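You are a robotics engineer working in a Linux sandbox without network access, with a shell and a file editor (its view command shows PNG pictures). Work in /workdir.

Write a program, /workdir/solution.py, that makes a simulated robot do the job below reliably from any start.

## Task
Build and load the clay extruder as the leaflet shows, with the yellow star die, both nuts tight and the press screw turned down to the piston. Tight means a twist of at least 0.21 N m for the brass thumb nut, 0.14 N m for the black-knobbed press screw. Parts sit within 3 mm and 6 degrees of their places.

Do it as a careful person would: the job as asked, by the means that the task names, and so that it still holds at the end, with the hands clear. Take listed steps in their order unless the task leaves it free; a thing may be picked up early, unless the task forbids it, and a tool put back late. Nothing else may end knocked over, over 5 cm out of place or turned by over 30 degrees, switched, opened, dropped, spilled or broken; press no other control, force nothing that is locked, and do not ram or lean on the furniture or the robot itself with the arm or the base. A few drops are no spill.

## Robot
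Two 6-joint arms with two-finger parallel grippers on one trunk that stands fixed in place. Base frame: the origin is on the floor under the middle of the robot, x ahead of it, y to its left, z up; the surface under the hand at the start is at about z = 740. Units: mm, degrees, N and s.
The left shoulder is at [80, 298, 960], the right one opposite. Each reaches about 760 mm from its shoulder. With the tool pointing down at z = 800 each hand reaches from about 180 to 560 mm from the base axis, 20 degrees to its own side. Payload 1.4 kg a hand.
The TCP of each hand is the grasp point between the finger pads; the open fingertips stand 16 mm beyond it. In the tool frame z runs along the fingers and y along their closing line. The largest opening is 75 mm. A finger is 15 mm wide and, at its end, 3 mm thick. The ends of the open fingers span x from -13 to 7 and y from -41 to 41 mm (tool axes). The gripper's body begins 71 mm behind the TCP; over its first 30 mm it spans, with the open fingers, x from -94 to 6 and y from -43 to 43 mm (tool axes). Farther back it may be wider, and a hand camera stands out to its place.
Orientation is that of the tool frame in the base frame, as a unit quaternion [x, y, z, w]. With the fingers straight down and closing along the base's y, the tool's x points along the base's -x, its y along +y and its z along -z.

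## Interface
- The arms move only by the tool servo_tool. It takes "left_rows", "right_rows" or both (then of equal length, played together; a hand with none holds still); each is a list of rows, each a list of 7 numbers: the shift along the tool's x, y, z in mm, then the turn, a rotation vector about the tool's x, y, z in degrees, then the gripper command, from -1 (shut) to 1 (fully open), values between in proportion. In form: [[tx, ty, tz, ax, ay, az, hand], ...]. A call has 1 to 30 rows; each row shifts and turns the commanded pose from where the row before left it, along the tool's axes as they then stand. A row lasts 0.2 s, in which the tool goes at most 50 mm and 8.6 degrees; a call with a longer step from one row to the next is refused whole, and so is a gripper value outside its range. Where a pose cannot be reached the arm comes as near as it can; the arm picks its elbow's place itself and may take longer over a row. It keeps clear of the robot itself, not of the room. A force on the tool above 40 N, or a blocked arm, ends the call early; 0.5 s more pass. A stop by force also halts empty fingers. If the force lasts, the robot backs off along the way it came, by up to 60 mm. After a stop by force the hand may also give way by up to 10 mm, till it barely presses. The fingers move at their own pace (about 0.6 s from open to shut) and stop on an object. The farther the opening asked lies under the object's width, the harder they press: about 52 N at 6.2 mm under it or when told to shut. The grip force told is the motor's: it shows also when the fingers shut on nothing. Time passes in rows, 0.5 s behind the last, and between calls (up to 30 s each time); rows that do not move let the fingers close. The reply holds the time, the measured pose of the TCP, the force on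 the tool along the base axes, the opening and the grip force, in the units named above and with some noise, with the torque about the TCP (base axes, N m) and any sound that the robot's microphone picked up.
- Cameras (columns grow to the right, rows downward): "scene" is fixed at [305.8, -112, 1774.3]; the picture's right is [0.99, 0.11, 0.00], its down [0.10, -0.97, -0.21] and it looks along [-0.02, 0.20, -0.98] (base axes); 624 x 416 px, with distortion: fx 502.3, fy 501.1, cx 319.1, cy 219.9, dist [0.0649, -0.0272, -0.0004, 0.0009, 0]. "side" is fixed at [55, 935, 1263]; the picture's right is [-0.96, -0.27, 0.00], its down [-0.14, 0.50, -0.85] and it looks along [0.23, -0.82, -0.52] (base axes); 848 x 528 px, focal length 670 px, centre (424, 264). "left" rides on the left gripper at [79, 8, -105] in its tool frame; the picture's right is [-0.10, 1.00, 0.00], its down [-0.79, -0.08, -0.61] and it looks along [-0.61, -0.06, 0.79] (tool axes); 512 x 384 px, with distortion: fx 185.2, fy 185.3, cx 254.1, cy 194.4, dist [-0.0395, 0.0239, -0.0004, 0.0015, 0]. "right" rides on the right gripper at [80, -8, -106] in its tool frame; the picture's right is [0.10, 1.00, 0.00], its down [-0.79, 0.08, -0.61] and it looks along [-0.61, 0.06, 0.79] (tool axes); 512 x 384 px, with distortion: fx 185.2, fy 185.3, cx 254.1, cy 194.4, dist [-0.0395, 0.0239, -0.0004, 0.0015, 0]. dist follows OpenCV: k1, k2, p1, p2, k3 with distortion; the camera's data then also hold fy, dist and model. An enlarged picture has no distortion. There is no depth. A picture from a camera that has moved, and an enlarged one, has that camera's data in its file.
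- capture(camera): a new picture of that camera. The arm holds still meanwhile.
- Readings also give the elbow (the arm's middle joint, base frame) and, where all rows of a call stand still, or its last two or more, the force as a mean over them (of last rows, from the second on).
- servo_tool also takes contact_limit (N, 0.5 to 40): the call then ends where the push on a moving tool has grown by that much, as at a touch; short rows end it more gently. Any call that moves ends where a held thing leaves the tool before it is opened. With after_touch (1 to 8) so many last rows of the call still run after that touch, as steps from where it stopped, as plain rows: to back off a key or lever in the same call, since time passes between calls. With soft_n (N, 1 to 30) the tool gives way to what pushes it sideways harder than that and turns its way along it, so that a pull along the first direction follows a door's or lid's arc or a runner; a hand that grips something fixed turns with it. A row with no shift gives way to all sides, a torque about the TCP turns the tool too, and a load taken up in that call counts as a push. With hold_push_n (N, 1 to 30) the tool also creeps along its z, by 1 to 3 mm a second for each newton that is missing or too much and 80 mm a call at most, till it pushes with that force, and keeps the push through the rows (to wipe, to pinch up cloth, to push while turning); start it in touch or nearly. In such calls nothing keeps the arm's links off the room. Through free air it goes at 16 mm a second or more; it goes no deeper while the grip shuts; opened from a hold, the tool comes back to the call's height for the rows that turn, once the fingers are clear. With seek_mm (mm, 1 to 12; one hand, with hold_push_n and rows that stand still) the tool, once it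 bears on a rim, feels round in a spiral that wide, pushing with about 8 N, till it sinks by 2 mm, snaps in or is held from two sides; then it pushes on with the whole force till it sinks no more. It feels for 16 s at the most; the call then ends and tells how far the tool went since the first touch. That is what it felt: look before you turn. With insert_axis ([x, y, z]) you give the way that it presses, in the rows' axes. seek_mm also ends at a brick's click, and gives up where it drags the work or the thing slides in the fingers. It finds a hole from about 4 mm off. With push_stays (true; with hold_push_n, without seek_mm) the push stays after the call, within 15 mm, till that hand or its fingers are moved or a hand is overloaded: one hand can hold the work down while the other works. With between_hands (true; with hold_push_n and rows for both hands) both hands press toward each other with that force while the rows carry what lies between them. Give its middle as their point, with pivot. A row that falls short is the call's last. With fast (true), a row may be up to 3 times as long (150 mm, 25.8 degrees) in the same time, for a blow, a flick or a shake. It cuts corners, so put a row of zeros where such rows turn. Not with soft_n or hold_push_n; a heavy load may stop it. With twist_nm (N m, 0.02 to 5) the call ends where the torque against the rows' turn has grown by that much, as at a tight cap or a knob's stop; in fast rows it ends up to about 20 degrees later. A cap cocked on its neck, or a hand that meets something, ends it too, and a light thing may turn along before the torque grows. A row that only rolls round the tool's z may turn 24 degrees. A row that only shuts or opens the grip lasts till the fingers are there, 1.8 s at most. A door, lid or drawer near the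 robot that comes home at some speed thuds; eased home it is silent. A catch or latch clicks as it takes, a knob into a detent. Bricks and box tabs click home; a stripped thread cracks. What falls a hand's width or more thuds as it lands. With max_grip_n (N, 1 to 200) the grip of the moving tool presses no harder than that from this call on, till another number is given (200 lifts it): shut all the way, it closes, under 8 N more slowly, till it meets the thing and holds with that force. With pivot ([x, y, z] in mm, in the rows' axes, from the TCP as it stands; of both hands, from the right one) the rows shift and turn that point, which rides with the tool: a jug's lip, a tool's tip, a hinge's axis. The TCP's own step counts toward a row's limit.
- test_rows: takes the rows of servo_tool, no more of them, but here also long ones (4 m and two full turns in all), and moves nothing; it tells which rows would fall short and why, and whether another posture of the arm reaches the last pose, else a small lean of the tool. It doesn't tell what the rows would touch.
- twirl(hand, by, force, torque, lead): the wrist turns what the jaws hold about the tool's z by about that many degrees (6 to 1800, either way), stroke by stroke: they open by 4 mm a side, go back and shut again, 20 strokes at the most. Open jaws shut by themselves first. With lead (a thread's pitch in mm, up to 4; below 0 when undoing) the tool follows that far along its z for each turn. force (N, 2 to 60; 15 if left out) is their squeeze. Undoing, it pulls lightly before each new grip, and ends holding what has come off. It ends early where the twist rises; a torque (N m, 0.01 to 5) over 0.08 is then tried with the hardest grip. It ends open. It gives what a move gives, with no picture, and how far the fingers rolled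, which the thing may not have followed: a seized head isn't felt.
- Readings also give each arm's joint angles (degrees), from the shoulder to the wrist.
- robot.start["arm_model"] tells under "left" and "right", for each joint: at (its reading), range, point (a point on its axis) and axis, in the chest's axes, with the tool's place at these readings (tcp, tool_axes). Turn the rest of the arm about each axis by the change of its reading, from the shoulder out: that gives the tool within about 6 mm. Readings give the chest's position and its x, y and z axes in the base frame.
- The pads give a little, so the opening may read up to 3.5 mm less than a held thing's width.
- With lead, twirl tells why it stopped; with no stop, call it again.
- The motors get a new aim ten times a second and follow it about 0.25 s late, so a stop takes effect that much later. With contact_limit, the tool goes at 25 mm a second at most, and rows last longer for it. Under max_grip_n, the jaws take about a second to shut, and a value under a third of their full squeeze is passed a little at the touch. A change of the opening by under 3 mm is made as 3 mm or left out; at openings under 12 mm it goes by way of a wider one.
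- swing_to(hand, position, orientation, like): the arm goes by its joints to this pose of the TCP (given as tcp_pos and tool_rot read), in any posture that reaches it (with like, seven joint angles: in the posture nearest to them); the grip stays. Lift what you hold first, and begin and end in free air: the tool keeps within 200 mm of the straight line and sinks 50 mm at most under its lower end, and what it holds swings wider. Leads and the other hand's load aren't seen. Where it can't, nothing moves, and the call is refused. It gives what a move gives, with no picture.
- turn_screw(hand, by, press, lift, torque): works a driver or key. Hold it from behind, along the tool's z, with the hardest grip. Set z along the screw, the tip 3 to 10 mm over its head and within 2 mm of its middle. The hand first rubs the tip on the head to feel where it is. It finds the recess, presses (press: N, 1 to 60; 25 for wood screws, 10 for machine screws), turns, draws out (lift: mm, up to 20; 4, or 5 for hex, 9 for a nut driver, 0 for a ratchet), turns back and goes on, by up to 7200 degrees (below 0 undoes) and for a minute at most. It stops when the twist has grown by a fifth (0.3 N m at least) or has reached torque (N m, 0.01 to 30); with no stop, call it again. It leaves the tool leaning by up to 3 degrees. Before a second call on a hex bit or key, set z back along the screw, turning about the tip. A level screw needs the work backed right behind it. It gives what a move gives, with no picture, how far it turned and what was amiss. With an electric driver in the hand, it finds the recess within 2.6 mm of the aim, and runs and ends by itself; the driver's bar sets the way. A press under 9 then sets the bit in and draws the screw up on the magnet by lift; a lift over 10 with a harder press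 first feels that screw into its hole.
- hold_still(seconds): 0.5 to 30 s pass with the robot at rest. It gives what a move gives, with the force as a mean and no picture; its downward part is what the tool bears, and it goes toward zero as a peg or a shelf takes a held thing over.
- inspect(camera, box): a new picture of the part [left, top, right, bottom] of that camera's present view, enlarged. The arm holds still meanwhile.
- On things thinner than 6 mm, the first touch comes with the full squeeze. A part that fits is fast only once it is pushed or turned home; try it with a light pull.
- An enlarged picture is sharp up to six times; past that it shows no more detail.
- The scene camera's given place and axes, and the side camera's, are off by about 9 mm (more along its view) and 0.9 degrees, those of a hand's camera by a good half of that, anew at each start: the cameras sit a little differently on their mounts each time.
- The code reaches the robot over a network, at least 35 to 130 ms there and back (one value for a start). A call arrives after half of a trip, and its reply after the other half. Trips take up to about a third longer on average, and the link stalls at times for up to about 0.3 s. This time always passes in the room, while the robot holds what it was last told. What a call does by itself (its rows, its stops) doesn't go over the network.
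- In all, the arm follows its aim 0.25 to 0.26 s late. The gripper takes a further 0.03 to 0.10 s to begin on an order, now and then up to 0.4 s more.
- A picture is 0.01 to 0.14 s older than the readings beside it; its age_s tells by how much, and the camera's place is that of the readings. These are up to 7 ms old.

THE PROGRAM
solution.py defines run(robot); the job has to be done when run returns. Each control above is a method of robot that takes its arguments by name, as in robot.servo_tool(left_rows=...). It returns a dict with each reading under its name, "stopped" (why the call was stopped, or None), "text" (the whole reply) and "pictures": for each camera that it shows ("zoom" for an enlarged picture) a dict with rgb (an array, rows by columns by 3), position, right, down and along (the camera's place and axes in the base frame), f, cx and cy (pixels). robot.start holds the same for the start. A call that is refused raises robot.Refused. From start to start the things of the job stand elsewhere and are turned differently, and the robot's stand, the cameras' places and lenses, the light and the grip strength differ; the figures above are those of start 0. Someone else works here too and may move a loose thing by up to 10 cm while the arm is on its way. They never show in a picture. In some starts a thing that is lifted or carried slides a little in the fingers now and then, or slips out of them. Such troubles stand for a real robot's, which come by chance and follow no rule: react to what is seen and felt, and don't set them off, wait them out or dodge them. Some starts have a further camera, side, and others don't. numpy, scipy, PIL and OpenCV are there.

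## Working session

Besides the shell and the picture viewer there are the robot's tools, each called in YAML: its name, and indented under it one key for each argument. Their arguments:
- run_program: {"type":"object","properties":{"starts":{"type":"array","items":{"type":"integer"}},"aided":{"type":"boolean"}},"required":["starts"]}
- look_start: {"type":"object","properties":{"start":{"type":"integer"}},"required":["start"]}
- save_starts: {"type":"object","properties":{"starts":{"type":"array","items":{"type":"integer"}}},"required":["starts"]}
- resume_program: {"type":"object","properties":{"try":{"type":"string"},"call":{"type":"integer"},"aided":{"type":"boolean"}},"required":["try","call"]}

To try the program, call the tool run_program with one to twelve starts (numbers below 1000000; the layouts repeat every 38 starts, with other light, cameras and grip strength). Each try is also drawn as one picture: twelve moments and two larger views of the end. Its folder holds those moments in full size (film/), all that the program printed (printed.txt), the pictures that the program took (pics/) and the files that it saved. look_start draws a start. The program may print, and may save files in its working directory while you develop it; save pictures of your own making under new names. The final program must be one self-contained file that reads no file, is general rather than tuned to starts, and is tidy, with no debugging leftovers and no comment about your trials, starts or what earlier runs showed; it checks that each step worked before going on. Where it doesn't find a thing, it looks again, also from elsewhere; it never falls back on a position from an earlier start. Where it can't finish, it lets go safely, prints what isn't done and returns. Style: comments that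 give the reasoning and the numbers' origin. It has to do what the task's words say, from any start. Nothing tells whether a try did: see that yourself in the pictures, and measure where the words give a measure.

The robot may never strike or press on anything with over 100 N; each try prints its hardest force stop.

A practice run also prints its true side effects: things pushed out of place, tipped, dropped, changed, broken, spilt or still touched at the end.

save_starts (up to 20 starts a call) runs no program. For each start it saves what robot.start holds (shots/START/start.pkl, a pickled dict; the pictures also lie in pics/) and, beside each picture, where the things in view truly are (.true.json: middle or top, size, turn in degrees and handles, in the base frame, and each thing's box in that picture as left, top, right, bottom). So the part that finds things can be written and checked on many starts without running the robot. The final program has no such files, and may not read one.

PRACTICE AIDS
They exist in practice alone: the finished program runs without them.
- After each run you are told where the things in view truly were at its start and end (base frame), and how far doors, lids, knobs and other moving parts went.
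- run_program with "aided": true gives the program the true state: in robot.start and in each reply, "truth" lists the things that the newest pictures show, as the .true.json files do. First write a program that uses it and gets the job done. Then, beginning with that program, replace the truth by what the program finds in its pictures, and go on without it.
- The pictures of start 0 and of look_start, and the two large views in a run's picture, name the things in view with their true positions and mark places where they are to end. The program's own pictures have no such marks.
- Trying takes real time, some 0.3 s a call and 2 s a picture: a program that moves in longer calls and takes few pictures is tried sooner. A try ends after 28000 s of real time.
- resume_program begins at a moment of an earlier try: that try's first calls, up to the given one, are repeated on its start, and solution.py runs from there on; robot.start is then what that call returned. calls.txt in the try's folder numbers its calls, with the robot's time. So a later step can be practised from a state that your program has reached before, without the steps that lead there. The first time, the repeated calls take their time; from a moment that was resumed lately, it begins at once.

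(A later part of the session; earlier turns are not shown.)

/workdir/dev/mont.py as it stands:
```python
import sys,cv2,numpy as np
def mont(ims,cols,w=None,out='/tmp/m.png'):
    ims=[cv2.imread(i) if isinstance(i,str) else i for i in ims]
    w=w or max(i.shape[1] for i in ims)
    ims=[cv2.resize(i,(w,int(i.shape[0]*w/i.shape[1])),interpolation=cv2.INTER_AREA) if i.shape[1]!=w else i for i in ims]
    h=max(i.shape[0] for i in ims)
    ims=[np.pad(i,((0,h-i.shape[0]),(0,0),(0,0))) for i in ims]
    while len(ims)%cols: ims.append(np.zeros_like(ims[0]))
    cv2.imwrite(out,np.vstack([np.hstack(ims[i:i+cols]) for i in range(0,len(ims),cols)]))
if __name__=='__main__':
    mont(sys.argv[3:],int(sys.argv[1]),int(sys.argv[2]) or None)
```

```bash
cd /workdir; grep -v "press\|lower\|settled\|cam miss" runs/025_start14/log.txt | cut -c1-210 | head -90
```

```text
[63 88s 83r] CHECKPOINT prepared
[63 88s 83r] ROUTE white tile left 4.57 50 [ -3.83   0.    21.42   0.   -22.5    0.  ] True
[65 91s 86r]   measure white tile 0.67 84.0 [-0.11 -0.82  1.12] 0.47
[73 100s 93r]   gripped 50 48.8 [-0.41  0.18  0.86 -0.26 -0.25  0.15]
[76 107s 102r]   hand 48.8 0.32 0.32 [ 0.79 -0.32 -0.04  0.08 -0.26 -0.32] foot [ 0.69 -0.37 -0.02]
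[78 107s 103r]   seat 0.7 [-0.7   1.99 -0.04  0.12  0.17  0.06] off [0. 0.]
[86 118s 114r]   hand 48.8 0.49 0.49 [ 1.   -0.39 -0.05 -0.2  -0.9  -0.26] foot [-0.04  0.04  0.03]
[88 118s 115r]   seat 0.66 [ 0.58  0.93  1.43  0.14 -0.    0.  ] off [0. 0.]
[97 129s 133r] placed white tile 52.8 0.58 [-0.87 -0.08 -0.72  0.21 -0.26 -0.11]
[101 135s 137r] CHECKPOINT white tile
[101 135s 137r] ROUTE die holder left 6.84 58 [ -1.     0.    18.95   0.   -30.     0.  ] True
[103 140s 141r]   measure die holder 0.71 256.8 [-1.24 -0.9   0.57] 0.38
[109 147s 148r]   gripped 58 57.6 [ 0.08  0.4   0.49 -0.3  -0.11  0.03]
[112 155s 157r]   hand 57.6 0.63 0.63 [ 0.03 -0.31  0.11  0.13 -0.32 -0.26] foot [-0.07 -0.38  0.16]
[114 155s 158r]   seat 0.73 [-1.12 -0.47  1.03  0.07  0.16 -0.05] off [0. 0.]
[132 180s 196r] placed die holder 71.4 0.71 [   0.88   -0.28   -0.39   -0.24   -0.11 -180.  ]
[135 184s 199r] CHECKPOINT die holder
[135 184s 199r] ROUTE yellow star die left 4.35 46 [ -3.83   0.    23.12   0.   -22.5    0.  ] True
[137 189s 203r]   measure yellow star die 0.72 97.0 [-0.21 -0.54  0.67] 0.15
[141 195s 209r]   gripped 46 44.5 [-0.74 -0.64  0.75  0.06 -0.25  0.13]
[144 201s 219r]   hand 44.5 0.66 0.66 [-0.3  -0.37  0.03  0.12 -0.18 -0.06] foot [-0.37 -0.42  0.04]
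[146 201s 220r]   seat 0.67 [0.38 1.62 0.72 0.16 0.04 0.1 ] off [-0.7   0.52]
[153 210s 230r]   hand 44.5 0.64 0.64 [-0.32 -0.35  0.03  0.05 -0.42 -0.02] foot [-0.12  0.05  0.02]
[155 210s 231r]   seat 0.62 [ 0.61  1.62  0.9   0.08 -0.04  0.15] off [-0.48  0.55]
[164 221s 248r] placed yellow star die 50.4 0.65 [-0.38  0.32 -0.63  0.   -0.1  -0.38]
[167 226s 251r] CHECKPOINT yellow star die
[167 226s 251r] ROUTE barrel left 1.42 55 [ -5.     0.    51.75   0.   -30.     0.  ] True
[169 229s 255r]   measure barrel 0.71 182.0 [ 1.37  0.85 -0.01] 0.29
[173 236s 260r]   gripped 55 54.3 [ 0.5  -0.99  0.48  0.05  0.18  0.15]
[176 242s 270r]   hand 54.3 0.75 0.75 [-0.97 -0.42  0.03  0.02  0.16 -0.02] foot [-0.84 -0.44 -0.03]
[178 242s 272r]   seat 0.7 [-0.02  1.29  0.51 -0.03  0.13  0.01] off [-0.55  1.03]
[184 250s 279r]   hand 54.3 0.73 0.73 [-0.97 -0.43  0.01  0.06  0.23 -0.04] foot [ 0.06 -0.05 -0.05]
[186 250s 281r]   seat 0.64 [0.12 0.68 0.69 0.01 0.09 0.03] off [-0.27  0.94]
[197 263s 302r] placed barrel 67.3 0.73 [-0.29  0.31 -0.57  0.05  0.36  0.34]
[200 268s 305r] CHECKPOINT barrel
[200 268s 305r] ROUTE clay slug left 7.91 38 [ -8.66   0.    37.49   0.   -60.     0.  ] True
[202 273s 310r]   measure clay slug 0.53 87.8 [-0.8   1.18  0.82] 90.11
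[214 287s 318r]   gripped 38 36.9 [-0.27 -1.39  1.96  0.4   1.84  0.11]
[217 295s 327r]   hand 36.9 0.63 0.63 [-0.02 -0.37  0.06  0.19  0.17 -0.45] foot [ 0.06 -0.68 -0.02]
[219 295s 329r]   seat 0.59 [-0.45  0.34  0.45  0.06  0.21 -0.35] off [-0.87  0.35]
[223 300s 334r]   hand 36.9 0.63 0.63 [-0.02 -0.37  0.09  0.2   0.12 -0.48] foot [-0.02 -0.02  0.05]
[225 300s 335r]   seat 0.66 [-0.27  0.99 -0.27  0.09  0.32 -0.39] off [ 0.96 -0.3 ]
[238 314s 354r] placed clay slug 49.8 0 [ -0.34  -0.35   0.    -0.09  -0.03 -14.61]
[240 317s 356r] CHECKPOINT clay slug
[240 317s 356r] ROUTE piston left 5.4 38.6 [ -6.09   0.    29.79   0.   -37.5    0.  ] True
[242 320s 359r]   measure piston 0.53 95.9 [0.93 2.   0.21] 0.57
[246 326s 363r]   gripped 38.6 37.0 [-0.97 -0.03 -0.3   0.    0.09 -0.36]
[250 333s 371r]   hand 37.0 0.61 0.61 [-1.46 -0.36  0.43  0.18  0.3  -0.18] foot [-1.32 -0.48  0.37]
[252 333s 372r]   seat 0.7 [ 0.35  0.52  0.4  -0.04  0.27 -0.12] off [-1.59  1.13]
[256 338s 378r]   hand 37.0 0.58 0.58 [-1.46 -0.32  0.42  0.1   0.3  -0.1 ] foot [-0.    0.09 -0.01]
[258 338s 379r]   seat 0.57 [ 0.12  0.65  0.73  0.01  0.18 -0.11] off [-1.48  1.01]
[267 348s 400r] placed piston 50.0 0.57 [ -1.06   1.01  -0.6   -0.2   -0.15 -15.23]
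[268 349s 401r] CHECKPOINT piston
[268 349s 401r] ROUTE spacer left 1.65 15.6 [ -3.83   0.    64.92   0.   -22.5    0.  ] True
[270 353s 404r]   measure spacer 0.46 100.0 [ 1.86 -0.37  0.24] 0.82
[278 362s 410r]   gripped 15.6 15.0 [ 0.17 -0.07 -0.04  0.11 -0.24  0.04]
[281 367s 418r]   hand 15.0 0.64 0.65 [ 0.23 -0.39  0.08 -0.12 -0.04  0.06] foot [ 0.18 -0.24  0.09]
[283 367s 419r]   seat 0.67 [ 0.43  0.18  0.49 -0.08  0.12 -0.14] off [0. 0.]
[297 387s 464r] placed spacer 27.9 0.72 [ -0.06   0.7    0.97   0.06   0.16 -15.02]
[300 391s 466r] CHECKPOINT spacer
[300 391s 466r] ROUTE spacer left 2.07 15.6 [ -5.     0.    64.75   0.   -30.     0.  ] True
[302 394s 468r]   measure spacer 0.57 100.0 [1.57 1.17 0.52] 0.64
[307 400s 474r]   gripped 15.6 15.0 [-1.23 -0.41  1.14 -0.23 -0.41  0.08]
[310 406s 484r]   hand 15.0 0.61 0.61 [-0.1  -0.31 -0.08 -0.22  0.47  0.17] foot [ 0.39 -0.   -0.3 ]
[312 406s 485r]   seat 0.63 [ 0.21 -0.09  0.39 -0.05  0.15 -0.2 ] off [0. 0.]
[328 429s 541r] placed spacer 27.9 0.58 [  0.33  -1.15   0.18   0.01   0.29 -30.03]
[331 433s 544r] CHECKPOINT spacer
[331 433s 544r] ROUTE yoke left 9.11 36 [-25.     0.    18.75   0.   -30.     0.  ] True
[333 436s 546r]   measure yoke 0.75 213.1 [-0.17 -1.43  1.16] 0.15
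[339 445s 553r]   gripped 36 35.3 [-0.17  0.2   0.58  0.3  -0.82 -0.15]
[342 452s 563r]   hand 35.3 0.66 0.66 [ 0.22 -0.26  0.03  0.04 -0.16 -0.29] foot [ 0.14 -0.22 -0.01]
[344 452s 564r]   seat 0.67 [-0.19  1.11  0.05  0.23  0.1   0.09] off [0. 0.]
[360 472s 606r] placed yoke 48.5 0.68 [ -1.15   0.37   0.36   0.88   0.14 179.68]
[361 473s 607r] CHECKPOINT yoke
[361 473s 607r] ROUTE thumb nut right 4.01 29 [ -7.93   0.    19.57   0.   -52.5    0.  ] True
[364 486s 616r]   measure thumb nut 0.72 101.8 [1.57 1.11 0.3 ] 0.53
[371 495s 625r]   gripped 29 28.7 [-0.29 -1.36  1.06 -0.06 -0.7   0.48]
[374 502s 636r]   hand 28.7 0.66 0.66 [-1.3   0.15  0.49  0.02  2.95 -0.04] foot [-0.32  0.14 -0.06]
[376 502s 637r]   seat 0.81 [ 3.86  5.47  1.77  0.3   0.05 -1.5 ] off [0. 0.]
[380 506s 642r]   hand 28.7 0.58 0.61 [-1.36 -0.55  0.54  0.15  2.86 -0.24] foot [-0.08 -0.78  0.07]
[382 506s 643r]   seat 0.56 [ 3.25  5.57 -0.37  0.29  0.12 -1.64] off [0. 0.]
[407 541s 747r] SETBACK the thumb nut does not go in
[409 544s 759r] SETBACK something is in the right hand's way
[410 546s 764r] SETBACK something is in the right hand's way
[411 546s 767r] SETBACK something is in the right hand's way
[414 552s 787r]   hand 27.0 0.73 0.72 [ 0.89  0.11 -0.64  0.7  -2.77 -1.16] foot [ 0.34  0.32 -0.18]
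[434 569s 812r] ROUTE thumb nut right 4.79 29 [ -7.93   0.    19.57   0.   -52.5    0.  ] True
[436 579s 818r]   measure thumb nut 0.72 101.8 [0.9  1.17 0.29] 0.7
[441 586s 823r]   gripped 29 26.8 [ 0.86  0.19 -0.39  0.02  0.19  0.19]
[444 593s 834r]   hand 26.8 0.75 0.74 [-1.31 -0.48  0.18  0.04  1.97 -0.08] foot [-0.7  -0.51 -0.23]
```

View /workdir/runs/025_start14/film.png

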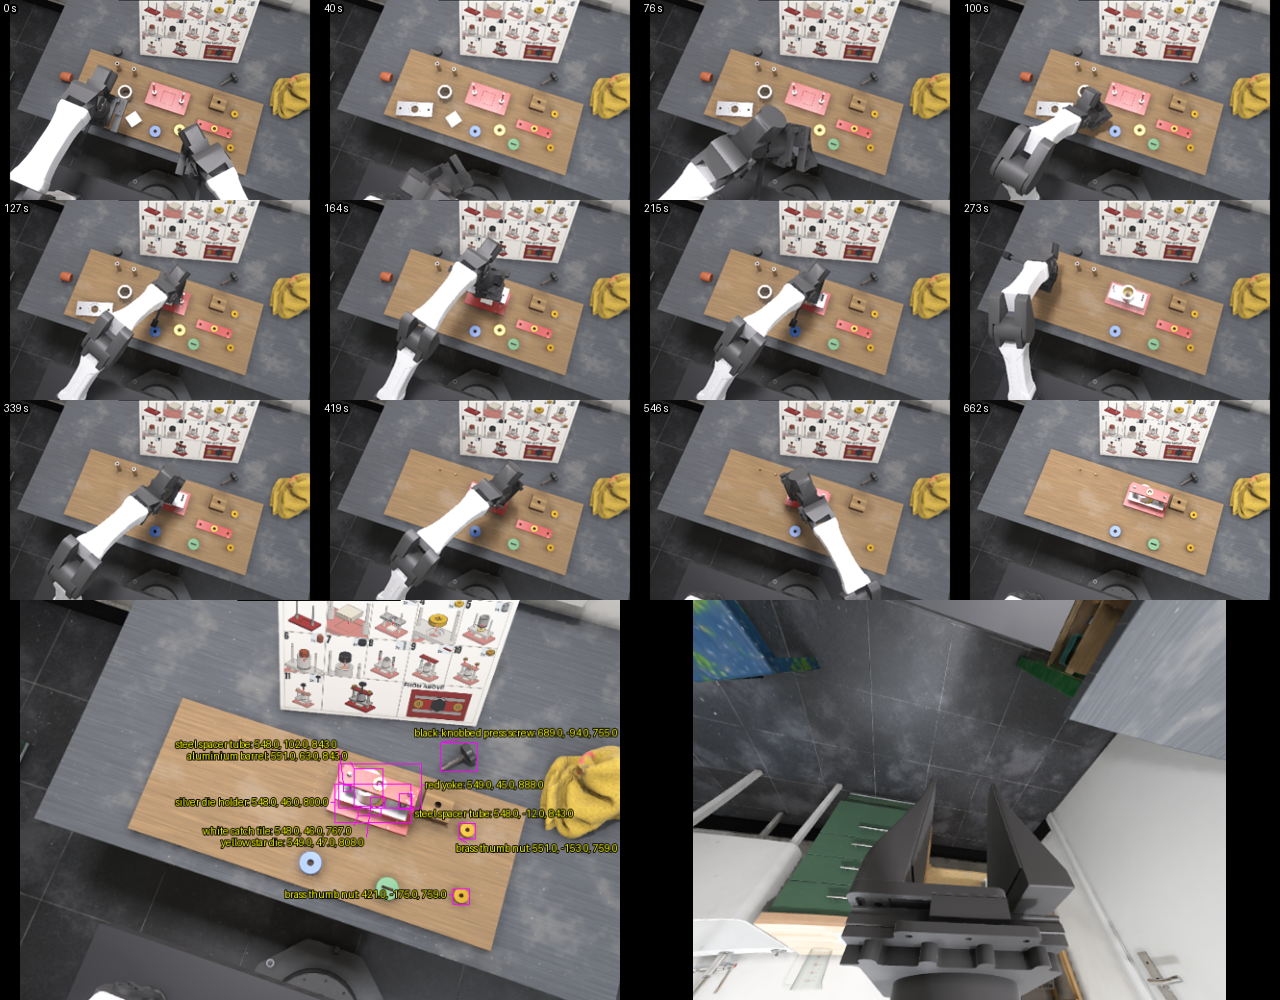

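```bash
cd /workdir; sed -n '/ROUTE thumb nut/,$p' runs/025_start14/log.txt | cut -c1-190 | head -42; ls runs/025_start14/fits | sed -n '/^037/,/^041/p' | tr '\n' ' '; grep "cam miss" runs/025_start14/log.txt | cut -c1-100
```

```text
[361 473s 607r] ROUTE thumb nut right 4.01 29 [ -7.93   0.    19.57   0.   -52.5    0.  ] True
[364 486s 616r]   measure thumb nut 0.72 101.8 [1.57 1.11 0.3 ] 0.53
[366 489s 618r]     settled 1 [ 1.18  0.77 -0.61  0.13 -0.05 -0.08]
[370 493s 620r]     settled 2 [ 1.68 -0.26 -0.42  0.79 -0.21 -0.24]
[371 495s 625r]   gripped 29 28.7 [-0.29 -1.36  1.06 -0.06 -0.7   0.48]
[374 502s 636r]   hand 28.7 0.66 0.66 [-1.3   0.15  0.49  0.02  2.95 -0.04] foot [-0.32  0.14 -0.06]
[376 502s 637r]   seat 0.81 [ 3.86  5.47  1.77  0.3   0.05 -1.5 ] off [0. 0.]
[378 505s 640r]     settled 2 [-0.68 -0.01  1.85  0.03  0.16  0.  ]
[380 506s 642r]   hand 28.7 0.58 0.61 [-1.36 -0.55  0.54  0.15  2.86 -0.24] foot [-0.08 -0.78  0.07]
[382 506s 643r]   seat 0.56 [ 3.25  5.57 -0.37  0.29  0.12 -1.64] off [0. 0.]
[384 508s 645r]     settled 2 [-1.15  0.3   2.1  -0.14 -0.78  0.12]
[385 510s 650r]   press [-4.5  0.  -1. ] 0 foot [-4.91  1.04 -3.81] turn [ 0.23  0.15 -0.11] [-1.2 -0.8 -1. ]
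[386 512s 655r]   press [ 2.5  0.  -1. ] 0.6 foot [-4.61 -1.38 -3.23] turn [ 1.23 -1.06  0.01] [-1.7 -0.3  2.4]
[387 513s 659r]   press [ 2.5  0.  -1. ] 1.1 foot [-4.57  0.64 -3.29] turn [ 1.59 -1.35 -0.11] [-0.3  0.   3.7]
[388 514s 664r]   press [ 2.5  0.  -1. ] 1.6 foot [-4.37 -0.55 -3.05] turn [ 1.46 -1.33 -0.05] [-1.1 -2.   2.6]
[389 516s 668r]   press [-3.12  0.83 -1.  ] -1.67 foot [-4.43  0.22 -2.64] turn [ 0.43 -0.23 -0.12] [7.4 6.7 2.5]
[390 517s 673r]   press [ 3.75  0.83 -1.  ] 1.37 foot [-4.32 -0.15 -3.32] turn [ 1.7  -1.55 -0.04] [-2.1 -2.9  3.2]
[391 518s 677r]   press [ 3.75  0.83 -1.  ] 1.87 foot [-4.02 -0.4  -3.18] turn [ 1.59 -1.49  0.03] [-0.9 -1.1  5.5]
[392 520s 681r]   press [ 3.75  0.83 -1.  ] 2.37 foot [-3.91 -0.28 -3.14] turn [ 1.57 -1.4   0.08] [-1.8 -1.7  5.6]
[393 521s 685r]   press [-4.   -0.83 -1.  ] -2.21 foot [-4.39 -1.57 -3.02] turn [ 0.61 -0.41 -0.06] [6.3 6.8 1.6]
[394 523s 690r]   press [ 4.   -0.83 -1.  ] 1.75 foot [-4.38  0.01 -3.49] turn [ 1.81 -1.55 -0.04] [-3.9 -4.8  3. ]
[395 524s 693r]   press [ 4.   -0.83 -1.  ] 2.25 foot [-3.98 -0.92 -3.91] turn [ 1.78 -1.51  0.07] [-5.3 -5.6  3.5]
[396 525s 697r]   press [ 4.   -0.83 -1.  ] 2.75 foot [-3.97 -1.41 -2.95] turn [ 1.52 -1.27  0.13] [-0.8 -1.6  5.1]
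[397 527s 702r]   press [-4.    1.67 -1.  ] -2.3 foot [-4.22  0.17 -2.5 ] turn [ 0.21  0.04 -0.12] [8.1 7.6 1.4]
[398 528s 706r]   press [ 4.    1.67 -1.  ] 1.81 foot [-4.56  0.07 -3.78] turn [ 1.68 -1.56  0.33] [-6.9 -7.4  1.3]
[399 530s 710r]   press [ 4.    1.67 -1.  ] 2.31 foot [-3.77  0.17 -3.21] turn [ 1.62 -1.4   0.26] [-2.1 -2.6  6. ]
[400 531s 714r]   press [ 4.    1.67 -1.  ] 2.81 foot [-3.93  0.25 -3.03] turn [ 1.54 -1.34  0.25] [-4.5 -6.5  4.4]
[401 532s 719r]   press [-4.   -1.67 -1.  ] -2.3 foot [-4.14 -0.99 -2.89] turn [0.24 0.15 0.08] [6.2 7.  2.7]
[402 534s 724r]   press [ 4.   -1.67 -1.  ] 1.81 foot [-4.39 -1.06 -3.64] turn [ 1.69 -1.37  0.02] [-5.4 -7.2  1.1]
[403 536s 729r]   press [ 4.   -1.67 -1.  ] 2.31 foot [-1.99 -1.18 -3.58] turn [ 1.27 -1.17  0.  ] [-2.4 -2.7  5.5]
[404 537s 733r]   press [ 4.   -1.67 -1.  ] 2.81 foot [-1.89 -1.41 -3.53] turn [ 1.23 -1.15  0.08] [-2.  -2.1  5.2]
[405 538s 739r]   press [-4.  0. -1.] -2.3 foot [-2.08  0.31 -2.71] turn [-0.11  0.24 -0.26] [8.  6.7 0.8]
[406 540s 743r]   press [-4.  0. -1.] -2.8 foot [-2.33  0.56 -2.9 ] turn [-0.3   0.3  -0.26] [7.2 7.6 0.2]
[407 541s 747r]   press [-4.  0. -1.] -3.0 foot [-2.84  0.81 -3.83] turn [-0.16  0.23 -0.22] [ 1.4  2.2 -1.9]
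[407 541s 747r] SETBACK the thumb nut does not go in
[409 544s 759r] SETBACK something is in the right hand's way
[410 546s 764r] SETBACK something is in the right hand's way
[411 546s 767r] SETBACK something is in the right hand's way
[414 552s 787r]   hand 27.0 0.73 0.72 [ 0.89  0.11 -0.64  0.7  -2.77 -1.16] foot [ 0.34  0.32 -0.18]
[434 569s 812r] SURVEY [('thumb nut', array([  22., -276.,    0.]), 0), ('thumb nut', array([-112., -296.,    0.]), 0), ('press screw', array([ 130., -193.,   -8.]), 74)] 3
[434 569s 812r] ROUTE thumb nut right 4.79 29 [ -7.93   0.    19.57   0.   -52.5    0.  ] True
[436 579s 818r]   measure thumb nut 0.72 101.8 [0.9  1.17 0.29] 0.7
0374_96_nut.jpg 0374_96_nut.pkl 0374_97_nut.jpg 0374_97_nut.pkl 0376_98_stand.jpg 0376_98_stand.pkl 0376_99_stand.jpg 0376_99_stand.pkl 0380_100_nut.jpg 0380_100_nut.pkl 0380_101_nut.jpg 0380_101_nut.pkl 0382_102_stand.jpg 0382_102_stand.pkl 0414_103_nut.jpg [17 24s 31r]   cam miss [17.66  5.71 -6.73 -0.74  1.75 -2.83]
[20 28s 34r]   cam miss [ 1.94 -2.69  7.99  1.14 -0.34 -0.87]
[23 33s 39r]   cam miss [-9.81 -3.23  1.53  0.26  0.08 -0.1 ]
[26 37s 42r]   cam miss [-0.26  3.19  0.9  -0.06  0.14 -0.03]
[29 40s 45r]   cam miss [-0.99 -0.83 -0.93  0.05 -0.17  0.04]
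[32 43s 48r]   cam miss [ 0.22  1.08 -0.5  -0.04 -0.1  -0.04]
[35 46s 51r]   cam miss [ 1.18  0.7   0.56 -0.03 -0.07 -0.07]
[38 48s 53r]   cam miss [-0.41 -0.71  0.33  0.13 -0.19 -0.1 ]
[42 60s 61r]   cam miss [  9.33 -19.1   -4.7   -0.58  -0.04  -0.54]
[45 64s 64r]   cam miss [ 2.37 -0.01 -4.61  0.43 -0.   -0.16]
[48 70s 68r]   cam miss [-3.2   2.57 -1.09 -0.25  0.58  0.  ]
[51 76s 72r]   cam miss [ 4.54 -2.94  1.84  0.05  0.25  0.07]
[54 79s 75r]   cam miss [ 0.2  -0.48  0.09 -0.11 -0.03 -0.02]
[57 82s 78r]   cam miss [ 0.99  1.17  0.12  0.06 -0.12  0.06]
[60 84s 80r]   cam miss [ 0.01  0.75  0.26 -0.13 -0.14  0.06]
[63 88s 83r]   cam miss [ 0.03 -0.44  0.26  0.08  0.06 -0.07]
```

```bash
cd /workdir/runs/025_start14/fits; python3 ../../../dev/mont.py 2 1400 0376_98_stand.jpg 0376_99_stand.jpg 0382_102_stand.jpg 0380_100_nut.jpg
```

```text
(no output)
```

View /tmp/m.png

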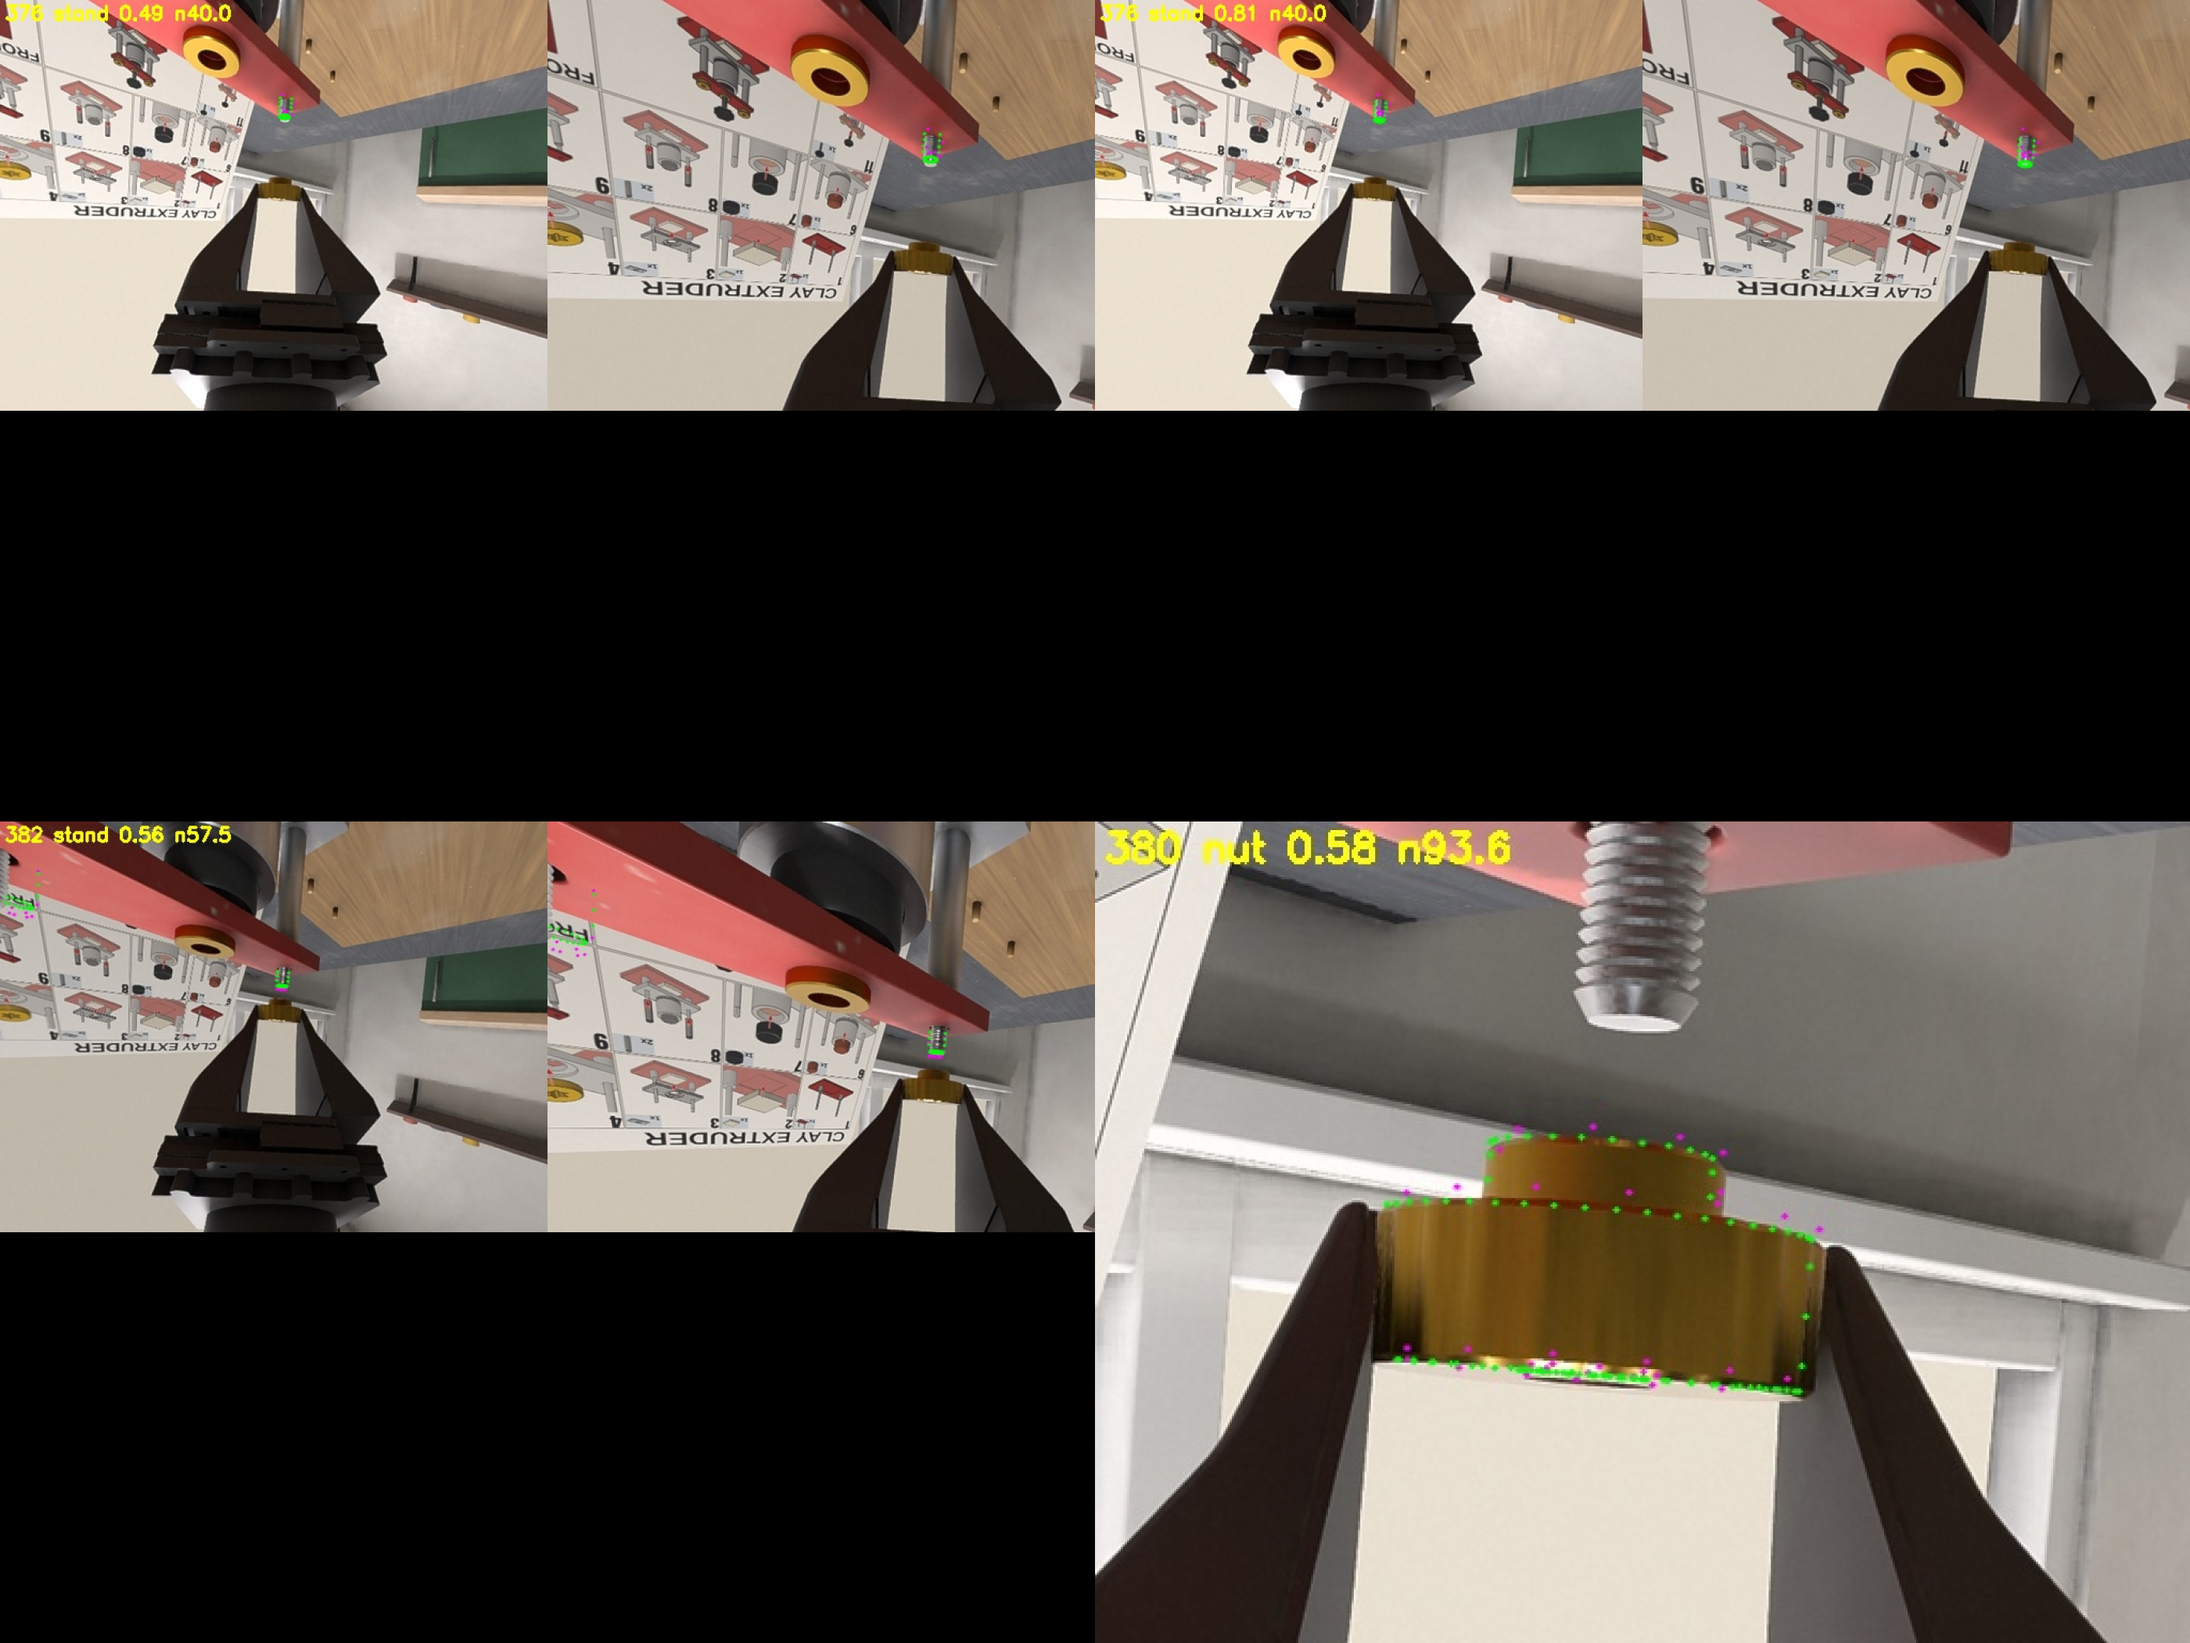

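```bash
cd /workdir; grep -n -B12 -A14 "SETBACK the left" runs/025_start2/log.txt | cut -c1-170; echo; awk '/ROUTE thumb nut/{n++} n==1' runs/025_start2/log.txt | cut -c1-170 | awk 'NR<26 || /tight|stop/'; echo;  awk '/ROUTE thumb nut/{n++} n==2' runs/025_start2/log.txt | cut -c1-170 | head -32
```

```text
118-[262 344s 424r]     settled 1 [ 1.04 -0.18 -2.57 -0.48 -0.18  0.15]
119-[263 346s 427r]   press [ 0  0 -1] 0 foot [-3.    1.35 -1.2 ] turn [-0.41 -0.67 -0.01] [-1.2  1.1  4. ]
120-[264 347s 432r]   press [ 2.5  0.  -1. ] 0.6 foot [ 0.59  0.12 -3.2 ] turn [-0.33 -0.42  0.15] [-0.2  0.   0.2]
121-[265 348s 436r]   lower 103 [0. 0.] [ -0.58   0.8  102.38] [ 2.1 -1.5  2. ]
122-[269 352s 443r] placed piston 50.0 0.51 [ -0.3    1.26  -0.1    0.08   0.18 -29.83]
123-[270 354s 444r] CHECKPOINT piston
124-[270 354s 444r] ROUTE spacer left 1.27 15.6 [ -2.59   0.    64.8    0.   -15.     0.  ] True
125-[272 357s 447r]   measure spacer 0.56 100.0 [ 1.25 -0.18  0.19] 0.51
126-[273 359s 448r]     settled 0 [-0.03  0.53 -2.95  0.38  0.17  0.25]
127-[278 364s 451r]     settled 2 [-0.23  0.54 -1.09  0.33  0.21  0.13]
128-[279 365s 453r]   gripped 15.6 15.2 [ 0.48  0.55  1.   -0.36  0.19 -0.04]
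129-[281 369s 461r] SOUND ['heard: thud']
130:[281 369s 461r] SETBACK the left arm was stopped: stopped in row 7 (left hand): the held thing left the tool; the commanded pose is now the measured one
131-[295 375s 479r] SURVEY [('yoke', array([ -74., -176.,    0.]), 0), ('spacer', array([ 55., 230.,   0.]), 0), ('spacer', array([ 42., 110.,   0.]), 0), ('thumb nut', a
132-[295 375s 479r] ROUTE spacer left 1.27 15.6 [ -2.59   0.    64.8    0.   -15.     0.  ] True
133-[297 385s 484r]   measure spacer 0.54 100.0 [ 1.48 -1.13 -0.42] 0.27
134-[298 387s 485r]     settled 0 [ 0.76 -1.66  0.31 -0.07 -0.41 -0.36]
135-[300 389s 487r]     settled 0 [ 0.4  -1.75 -0.08  0.01 -0.17 -0.2 ]
136-[301 390s 490r]   gripped 15.6 14.0 [-0.54 -1.69  0.23  0.03 -0.17  0.2 ]
137-[305 398s 501r]   hand 14.0 0.74 0.74 [-0.39 -0.02 -0.01  0.24  0.85 -0.08] foot [ 0.55 -0.32 -0.22]
138-[307 398s 502r]   seat 0.66 [ 1.34 -0.25  0.27 -0.14 -0.09 -0.06] off [0. 0.]
139-[308 399s 504r]     settled 1 [ 0.56  0.33 -0.06  0.14 -0.19  0.2 ]
140-[309 401s 507r]   press [ 0  0 -1] 0 foot [-3.48  0.04 -0.8 ] turn [-0.3  -0.39  0.07] [2.9 0.  3.6]
141-[310 402s 513r]   press [ 2.5  0.  -1. ] 0.6 foot [ 0.63  0.62 -4.53] turn [-0.23 -0.16 -0.01] [-4.2  1.2 -2.3]
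142-[311 404s 517r]   press [ 0  0 -1] 0 foot [ 0.1   0.11 -8.87] turn [-0.13 -0.55 -0.07] [ 5.1 -0.9  1. ]
143-[312 406s 523r]   lower 109.43 [0. 0.] [  0.03  -0.44 108.59] [ 3.6 -0.6  0.6]
144-[313 408s 528r]   lower 92.59 [0. 0.] [ 0.93  0.67 93.91] [ 0.7 -1.   0.7]

[390 505s 704r] ROUTE thumb nut left 0.08 29 [-1.31  0.   21.39  0.   -7.5   0.  ] True
[392 509s 707r]   measure thumb nut 0.6 91.2 [ 2.05 -2.77  0.27] 0.32
[394 512s 709r]     settled 1 [-1.12 -0.67 -2.87  0.25  0.64 -0.04]
[403 521s 716r]     settled 6 [-1.57  0.02 -2.96  0.08  0.36  0.06]
[404 522s 718r]   gripped 29 28.8 [ 1.95  0.07  2.73 -0.1   0.36 -0.05]
[407 529s 727r]   hand 28.8 0.62 0.63 [-0.22 -0.08 -0.05  0.    0.69 -0.  ] foot [ 0.07 -0.08 -0.09]
[409 529s 728r]   seat 0.71 [ 2.24  1.08  0.51 -0.08 -0.08  0.13] off [0. 0.]
[411 532s 730r]     settled 2 [-0.4  -0.51  1.52 -0.19 -0.35 -0.15]
[413 533s 731r]   hand 28.8 0.63 0.64 [-0.23 -0.04 -0.05  0.17  0.69 -0.03] foot [-0.01 -0.04 -0.  ]
[415 533s 733r]   seat 0.64 [ 1.31  1.04  0.36 -0.07  0.05  0.19] off [0. 0.]
[418 537s 736r]     settled 3 [ 0.36  0.48 -2.07  0.03  0.08  0.17]
[419 538s 739r]   press [-4.5  0.  -1. ] 0 foot [-6.62 -0.46 -1.71] turn [-0.03 -0.41 -0.06] [ 1.9 -0.3  5.9]
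[420 540s 744r]   press [ 2.5  0.  -1. ] 0.6 foot [ 0.94  0.02 -6.49] turn [-0.06 -1.09 -0.18] [-3.9  0.3 -1.1]
[421 541s 747r]   lower 146.5 [0. 0.] [  0.93  -1.05 144.91] [ 2.8 -1.2  1.4]
[422 542s 750r]   lower 146.5 [-0.46  0.52] [  1.48  -0.37 145.3 ] [ 2.5 -1.4 -2.5]
[423 543s 754r]   lower 146.5 [-1.14  0.69] [  0.1   -1.6  144.62] [-2.  -0.4 -2.4]
[427 546s 760r] placed thumb nut 41.6 0.6 [  0.02  -0.93  -0.08  -0.05   0.61 -15.24]
[428 547s 761r] STROKES left 1.01 [-1.31  0.   21.39  0.   -7.5   0.  ] 45
[430 550s 763r] STROKE seen 0.58 [ -0.44  -0.19 147.02  -0.13   0.08 -15.24]
[431 552s 764r]     settled 1 [ 1.33  0.71  2.15 -0.15 -0.73 -0.03]
[433 554s 766r]     settled 1 [-0.3   0.38 -1.08 -0.08  0.17  0.  ]
[434 554s 766r] STROKE seen 0.64 [ -0.62  -0.04 146.34  -0.01   0.09 -15.24]
[436 562s 792r]     end [ 1.02 -2.99  1.6 ] -119.93 27.2 [ 4.4 -2.   3. ] [-0.05  0.25  0.05]
[439 567s 797r] STROKE seen 0.65 [ -0.49   0.18 145.99  -0.06   0.08 -15.24]
[441 574s 818r]     end [-0.37 -0.7  -1.73] -119.91 28.8 [1.6 0.1 1.5] [ 0.    0.06 -0.01]
[526 804s 1363r]    stop the left arm was stopped: stopped in row 10 (left hand): the torque grew by the amount asked; the commanded pose is now the measured one
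[533 813s 1376r]    tight 0.14 -0.6 28.8 [-8.   3.4 -2.1] [-0.35 -0.33  0.12]
[534 814s 1379r]    tight 0.26 -1.5 28.8 [-1.7  0.   0.6] [0.07 0.07 0.18]
[535 814s 1382r]    tight 0.24 -3.18 28.8 [-0.7 -0.4 -0.6] [0.03 0.1  0.16]
[536 815s 1385r]    tight 0.29 -4.33 28.8 [-1.8  0.2 -0.5] [0.02 0.11 0.16]
[537 816s 1389r]    tight 0.29 -5.81 28.8 [-2.2  0.6 -2. ] [0.14 0.19 0.23]
[538 817s 1391r]    tight 0.33 -7.05 28.8 [-1.5  0.   0. ] [0.01 0.11 0.22]
[539 818s 1395r]    tight 0.38 -8.28 28.8 [-1.2  0.  -0.3] [0.14 0.15 0.27]
[540 818s 1398r]    tight 0.35 -9.97 28.8 [-1.2 -0.1 -0.3] [0.11 0.14 0.3 ]
[541 819s 1401r]    tight 0.36 -11.39 28.8 [-3.8  0.3 -0.7] [0.2  0.11 0.32]
[542 820s 1404r]    tight 0.42 -12.51 28.8 [-3.1  0.7 -0.7] [0.16 0.1  0.33]
[543 821s 1408r]    tight 0.43 -14.0 28.8 [-2.6  0.9 -2.1] [0.25 0.11 0.31]
[544 821s 1411r]    tight 0.42 -15.59 28.8 [-4.8 -0.1 -1. ] [ 0.06 -0.01  0.38]
[545 822s 1414r]    tight 0.47 -16.69 28.8 [-0.4  0.   0.6] [0.2  0.09 0.39]
[546 823s 1417r]    tight 0.43 -18.46 28.8 [ 1.5 -0.7  1.4] [0.17 0.13 0.42]
[547 824s 1420r]    tight 0.47 -19.61 28.8 [-1.3  0.  -2.4] [0.02 0.09 0.39]
[548 824s 1424r]    tight 0.39 -21.6 28.8 [-3.4  0.8 -1.2] [0.04 0.1  0.25]
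[549 825s 1427r]    tight 0.31 -23.61 28.8 [-3.   1.6 -1.8] [0.   0.03 0.28]
[550 826s 1430r]    tight 0.27 -25.36 28.8 [-1.   1.3  0.5] [0.1  0.11 0.2 ]
[551 827s 1433r]    tight 0.25 -26.99 28.4 [-1.4  1.  -1.9] [0.02 0.05 0.18]
[552 827s 1436r]    tight 0.21 -28.83 28.4 [-2.3  0.9 -2. ] [-0.02  0.02  0.13]
[553 828s 1439r]    tight 0.11 -31.02 28.0 [ 1.6  0.2 -0.4] [0.07 0.06 0.07]
[554 829s 1442r]    tight 0.03 -32.88 28.0 [-0.9 -0.1 -1.6] [0.18 0.04 0.03]
[555 830s 1446r]    tight 0.05 -34.21 28.0 [ 0.5 -0.5 -0.1] [ 0.1   0.04 -0.06]
[556 830s 1449r]    tight 0.03 -35.97 27.6 [2.2 0.  2.4] [-0.03  0.06  0.  ]
[557 831s 1453r]    tight 0.11 -36.91 27.2 [ 0.8 -0.8  2.6] [ 0.13 -0.03  0.06]
[558 832s 1456r]    tight -0.03 -39.38 27.2 [-0.7 -0.3  1.9] [ 0.06 -0.09  0.03]
[559 833s 1460r]    tight 0.11 -39.81 27.2 [ 2.3 -1.   1.8] [ 0.01 -0.02  0.06]
[560 834s 1464r]    tight 0.25 -40.46 27.2 [ 3.4 -1.5  2.4] [0.17 0.08 0.21]
[561 834s 1468r]    tight 0.39 -41.17 27.2 [-1.3 -0.7 -1.3] [-0.02  0.    0.3 ]
[562 835s 1471r]    tight 0.46 -42.2 27.2 [ 3.5 -1.7  1.5] [0.1  0.   0.41]
[563 836s 1474r]    tight 0.52 -43.35 27.2 [ 2.1 -1.8  0.2] [0.14 0.   0.46]
[564 836s 1478r]    tight 0.57 -44.5 27.2 [ 0.3 -1.2  0.8] [0.17 0.   0.5 ]

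[567 840s 1485r] ROUTE thumb nut left 1.19 29 [ -6.09   0.    21.29   0.   -37.5    0.  ] True
[569 845s 1489r]   measure thumb nut 0.64 96.8 [ 2.46 -2.89  1.52] 1.73
[570 847s 1490r]     settled 0 [-1.52  0.22 -0.75 -0.11  0.06  0.12]
[573 851s 1493r]     settled 1 [-0.66  0.18 -0.03  0.07  0.26 -0.22]
[574 852s 1494r]   gripped 29 26.8 [ 0.57  0.09 -0.37  0.11  0.26  0.2 ]
[577 858s 1502r]   hand 26.8 0.76 0.76 [ 0.19 -0.   -0.08  0.36 -1.3  -0.36] foot [-0.28 -0.18  0.12]
[579 858s 1504r]   seat 0.59 [ 1.98  1.73  0.79 -0.05  0.01  0.23] off [0. 0.]
[581 861s 1507r]     settled 2 [ 0.09  0.47  2.46  0.15  0.19 -0.03]
[583 862s 1509r]   hand 26.8 0.76 0.76 [ 0.18  0.01 -0.08  0.32 -1.18 -0.32] foot [ 0.04  0.03 -0.01]
[585 862s 1511r]   seat 0.6 [ 0.79  0.78  0.47 -0.05  0.04  0.09] off [0. 0.]
[588 866s 1515r]     settled 3 [ 0.29 -0.52 -0.56  0.17 -0.11 -0.16]
[589 867s 1519r]   press [-4.5  0.  -1. ] 0 foot [-10.75  -0.95  -5.91] turn [-0.56 -1.15 -0.05] [-2.5  1.2  3.1]
[590 869s 1525r]   press [ 2.5  0.  -1. ] 0.6 foot [-10.22  -0.36  -5.73] turn [-1.27 -2.43 -0.  ] [-6.3  3.6  4.1]
[591 870s 1529r]   lower 146.5 [0. 0.] [ -8.63   5.09 145.34] [-1.   0.5  4.3]
[592 871s 1532r]   lower 146.5 [ 0.6  -0.36] [ -9.08   4.92 145.15] [-4.3  2.4  3.4]
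[593 872s 1536r]   lower 146.5 [ 1.22 -0.69] [ -9.18   4.95 145.02] [-5.2  3.3  5.6]
[595 874s 1542r] SOUND ['heard: thud']
[597 876s 1545r] placed thumb nut 40.0 0.19 [-11.34   1.47   1.84   1.25   1.93 -30.03]
[598 876s 1546r] STROKES left 1.22 [ -2.59   0.    21.8    0.   -15.     0.  ] 30
[600 880s 1549r] STROKE seen 0.13 [-12.11   6.96 144.11   0.63   2.1  -29.94]
[600 880s 1549r] SETBACK the thumb nut is not on its thread
[612 885s 1559r] SURVEY [('press screw', array([   6., -204.,    4.]), 74)] 4
[612 885s 1559r] STROKES left 1.22 [ -2.59   0.    21.8    0.   -15.     0.  ] 30
[614 894s 1564r] STROKE seen 0.14 [ -7.3    7.22 149.6    0.52   2.05 -29.92]
[614 894s 1564r] SETBACK the thumb nut is not on its thread
[626 899s 1574r] SURVEY [('press screw', array([   6., -204.,    4.]), 74)] 4
[626 899s 1574r] STROKES left 1.22 [ -2.59   0.    21.8    0.   -15.     0.  ] 30
[628 907s 1579r] STROKE seen 0.13 [-12.42   7.23 144.06   0.61   2.1  -29.94]
[628 907s 1579r] SETBACK the thumb nut is not on its thread
[640 912s 1590r] SURVEY [('press screw', array([   6., -204.,    4.]), 74)] 4
[640 912s 1591r] STROKES left 1.22 [ -2.59   0.    21.8    0.   -15.     0.  ] 30
[642 921s 1596r] STROKE seen 0.14 [ -7.06   7.62 149.82   0.51   2.03 -29.93]
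```

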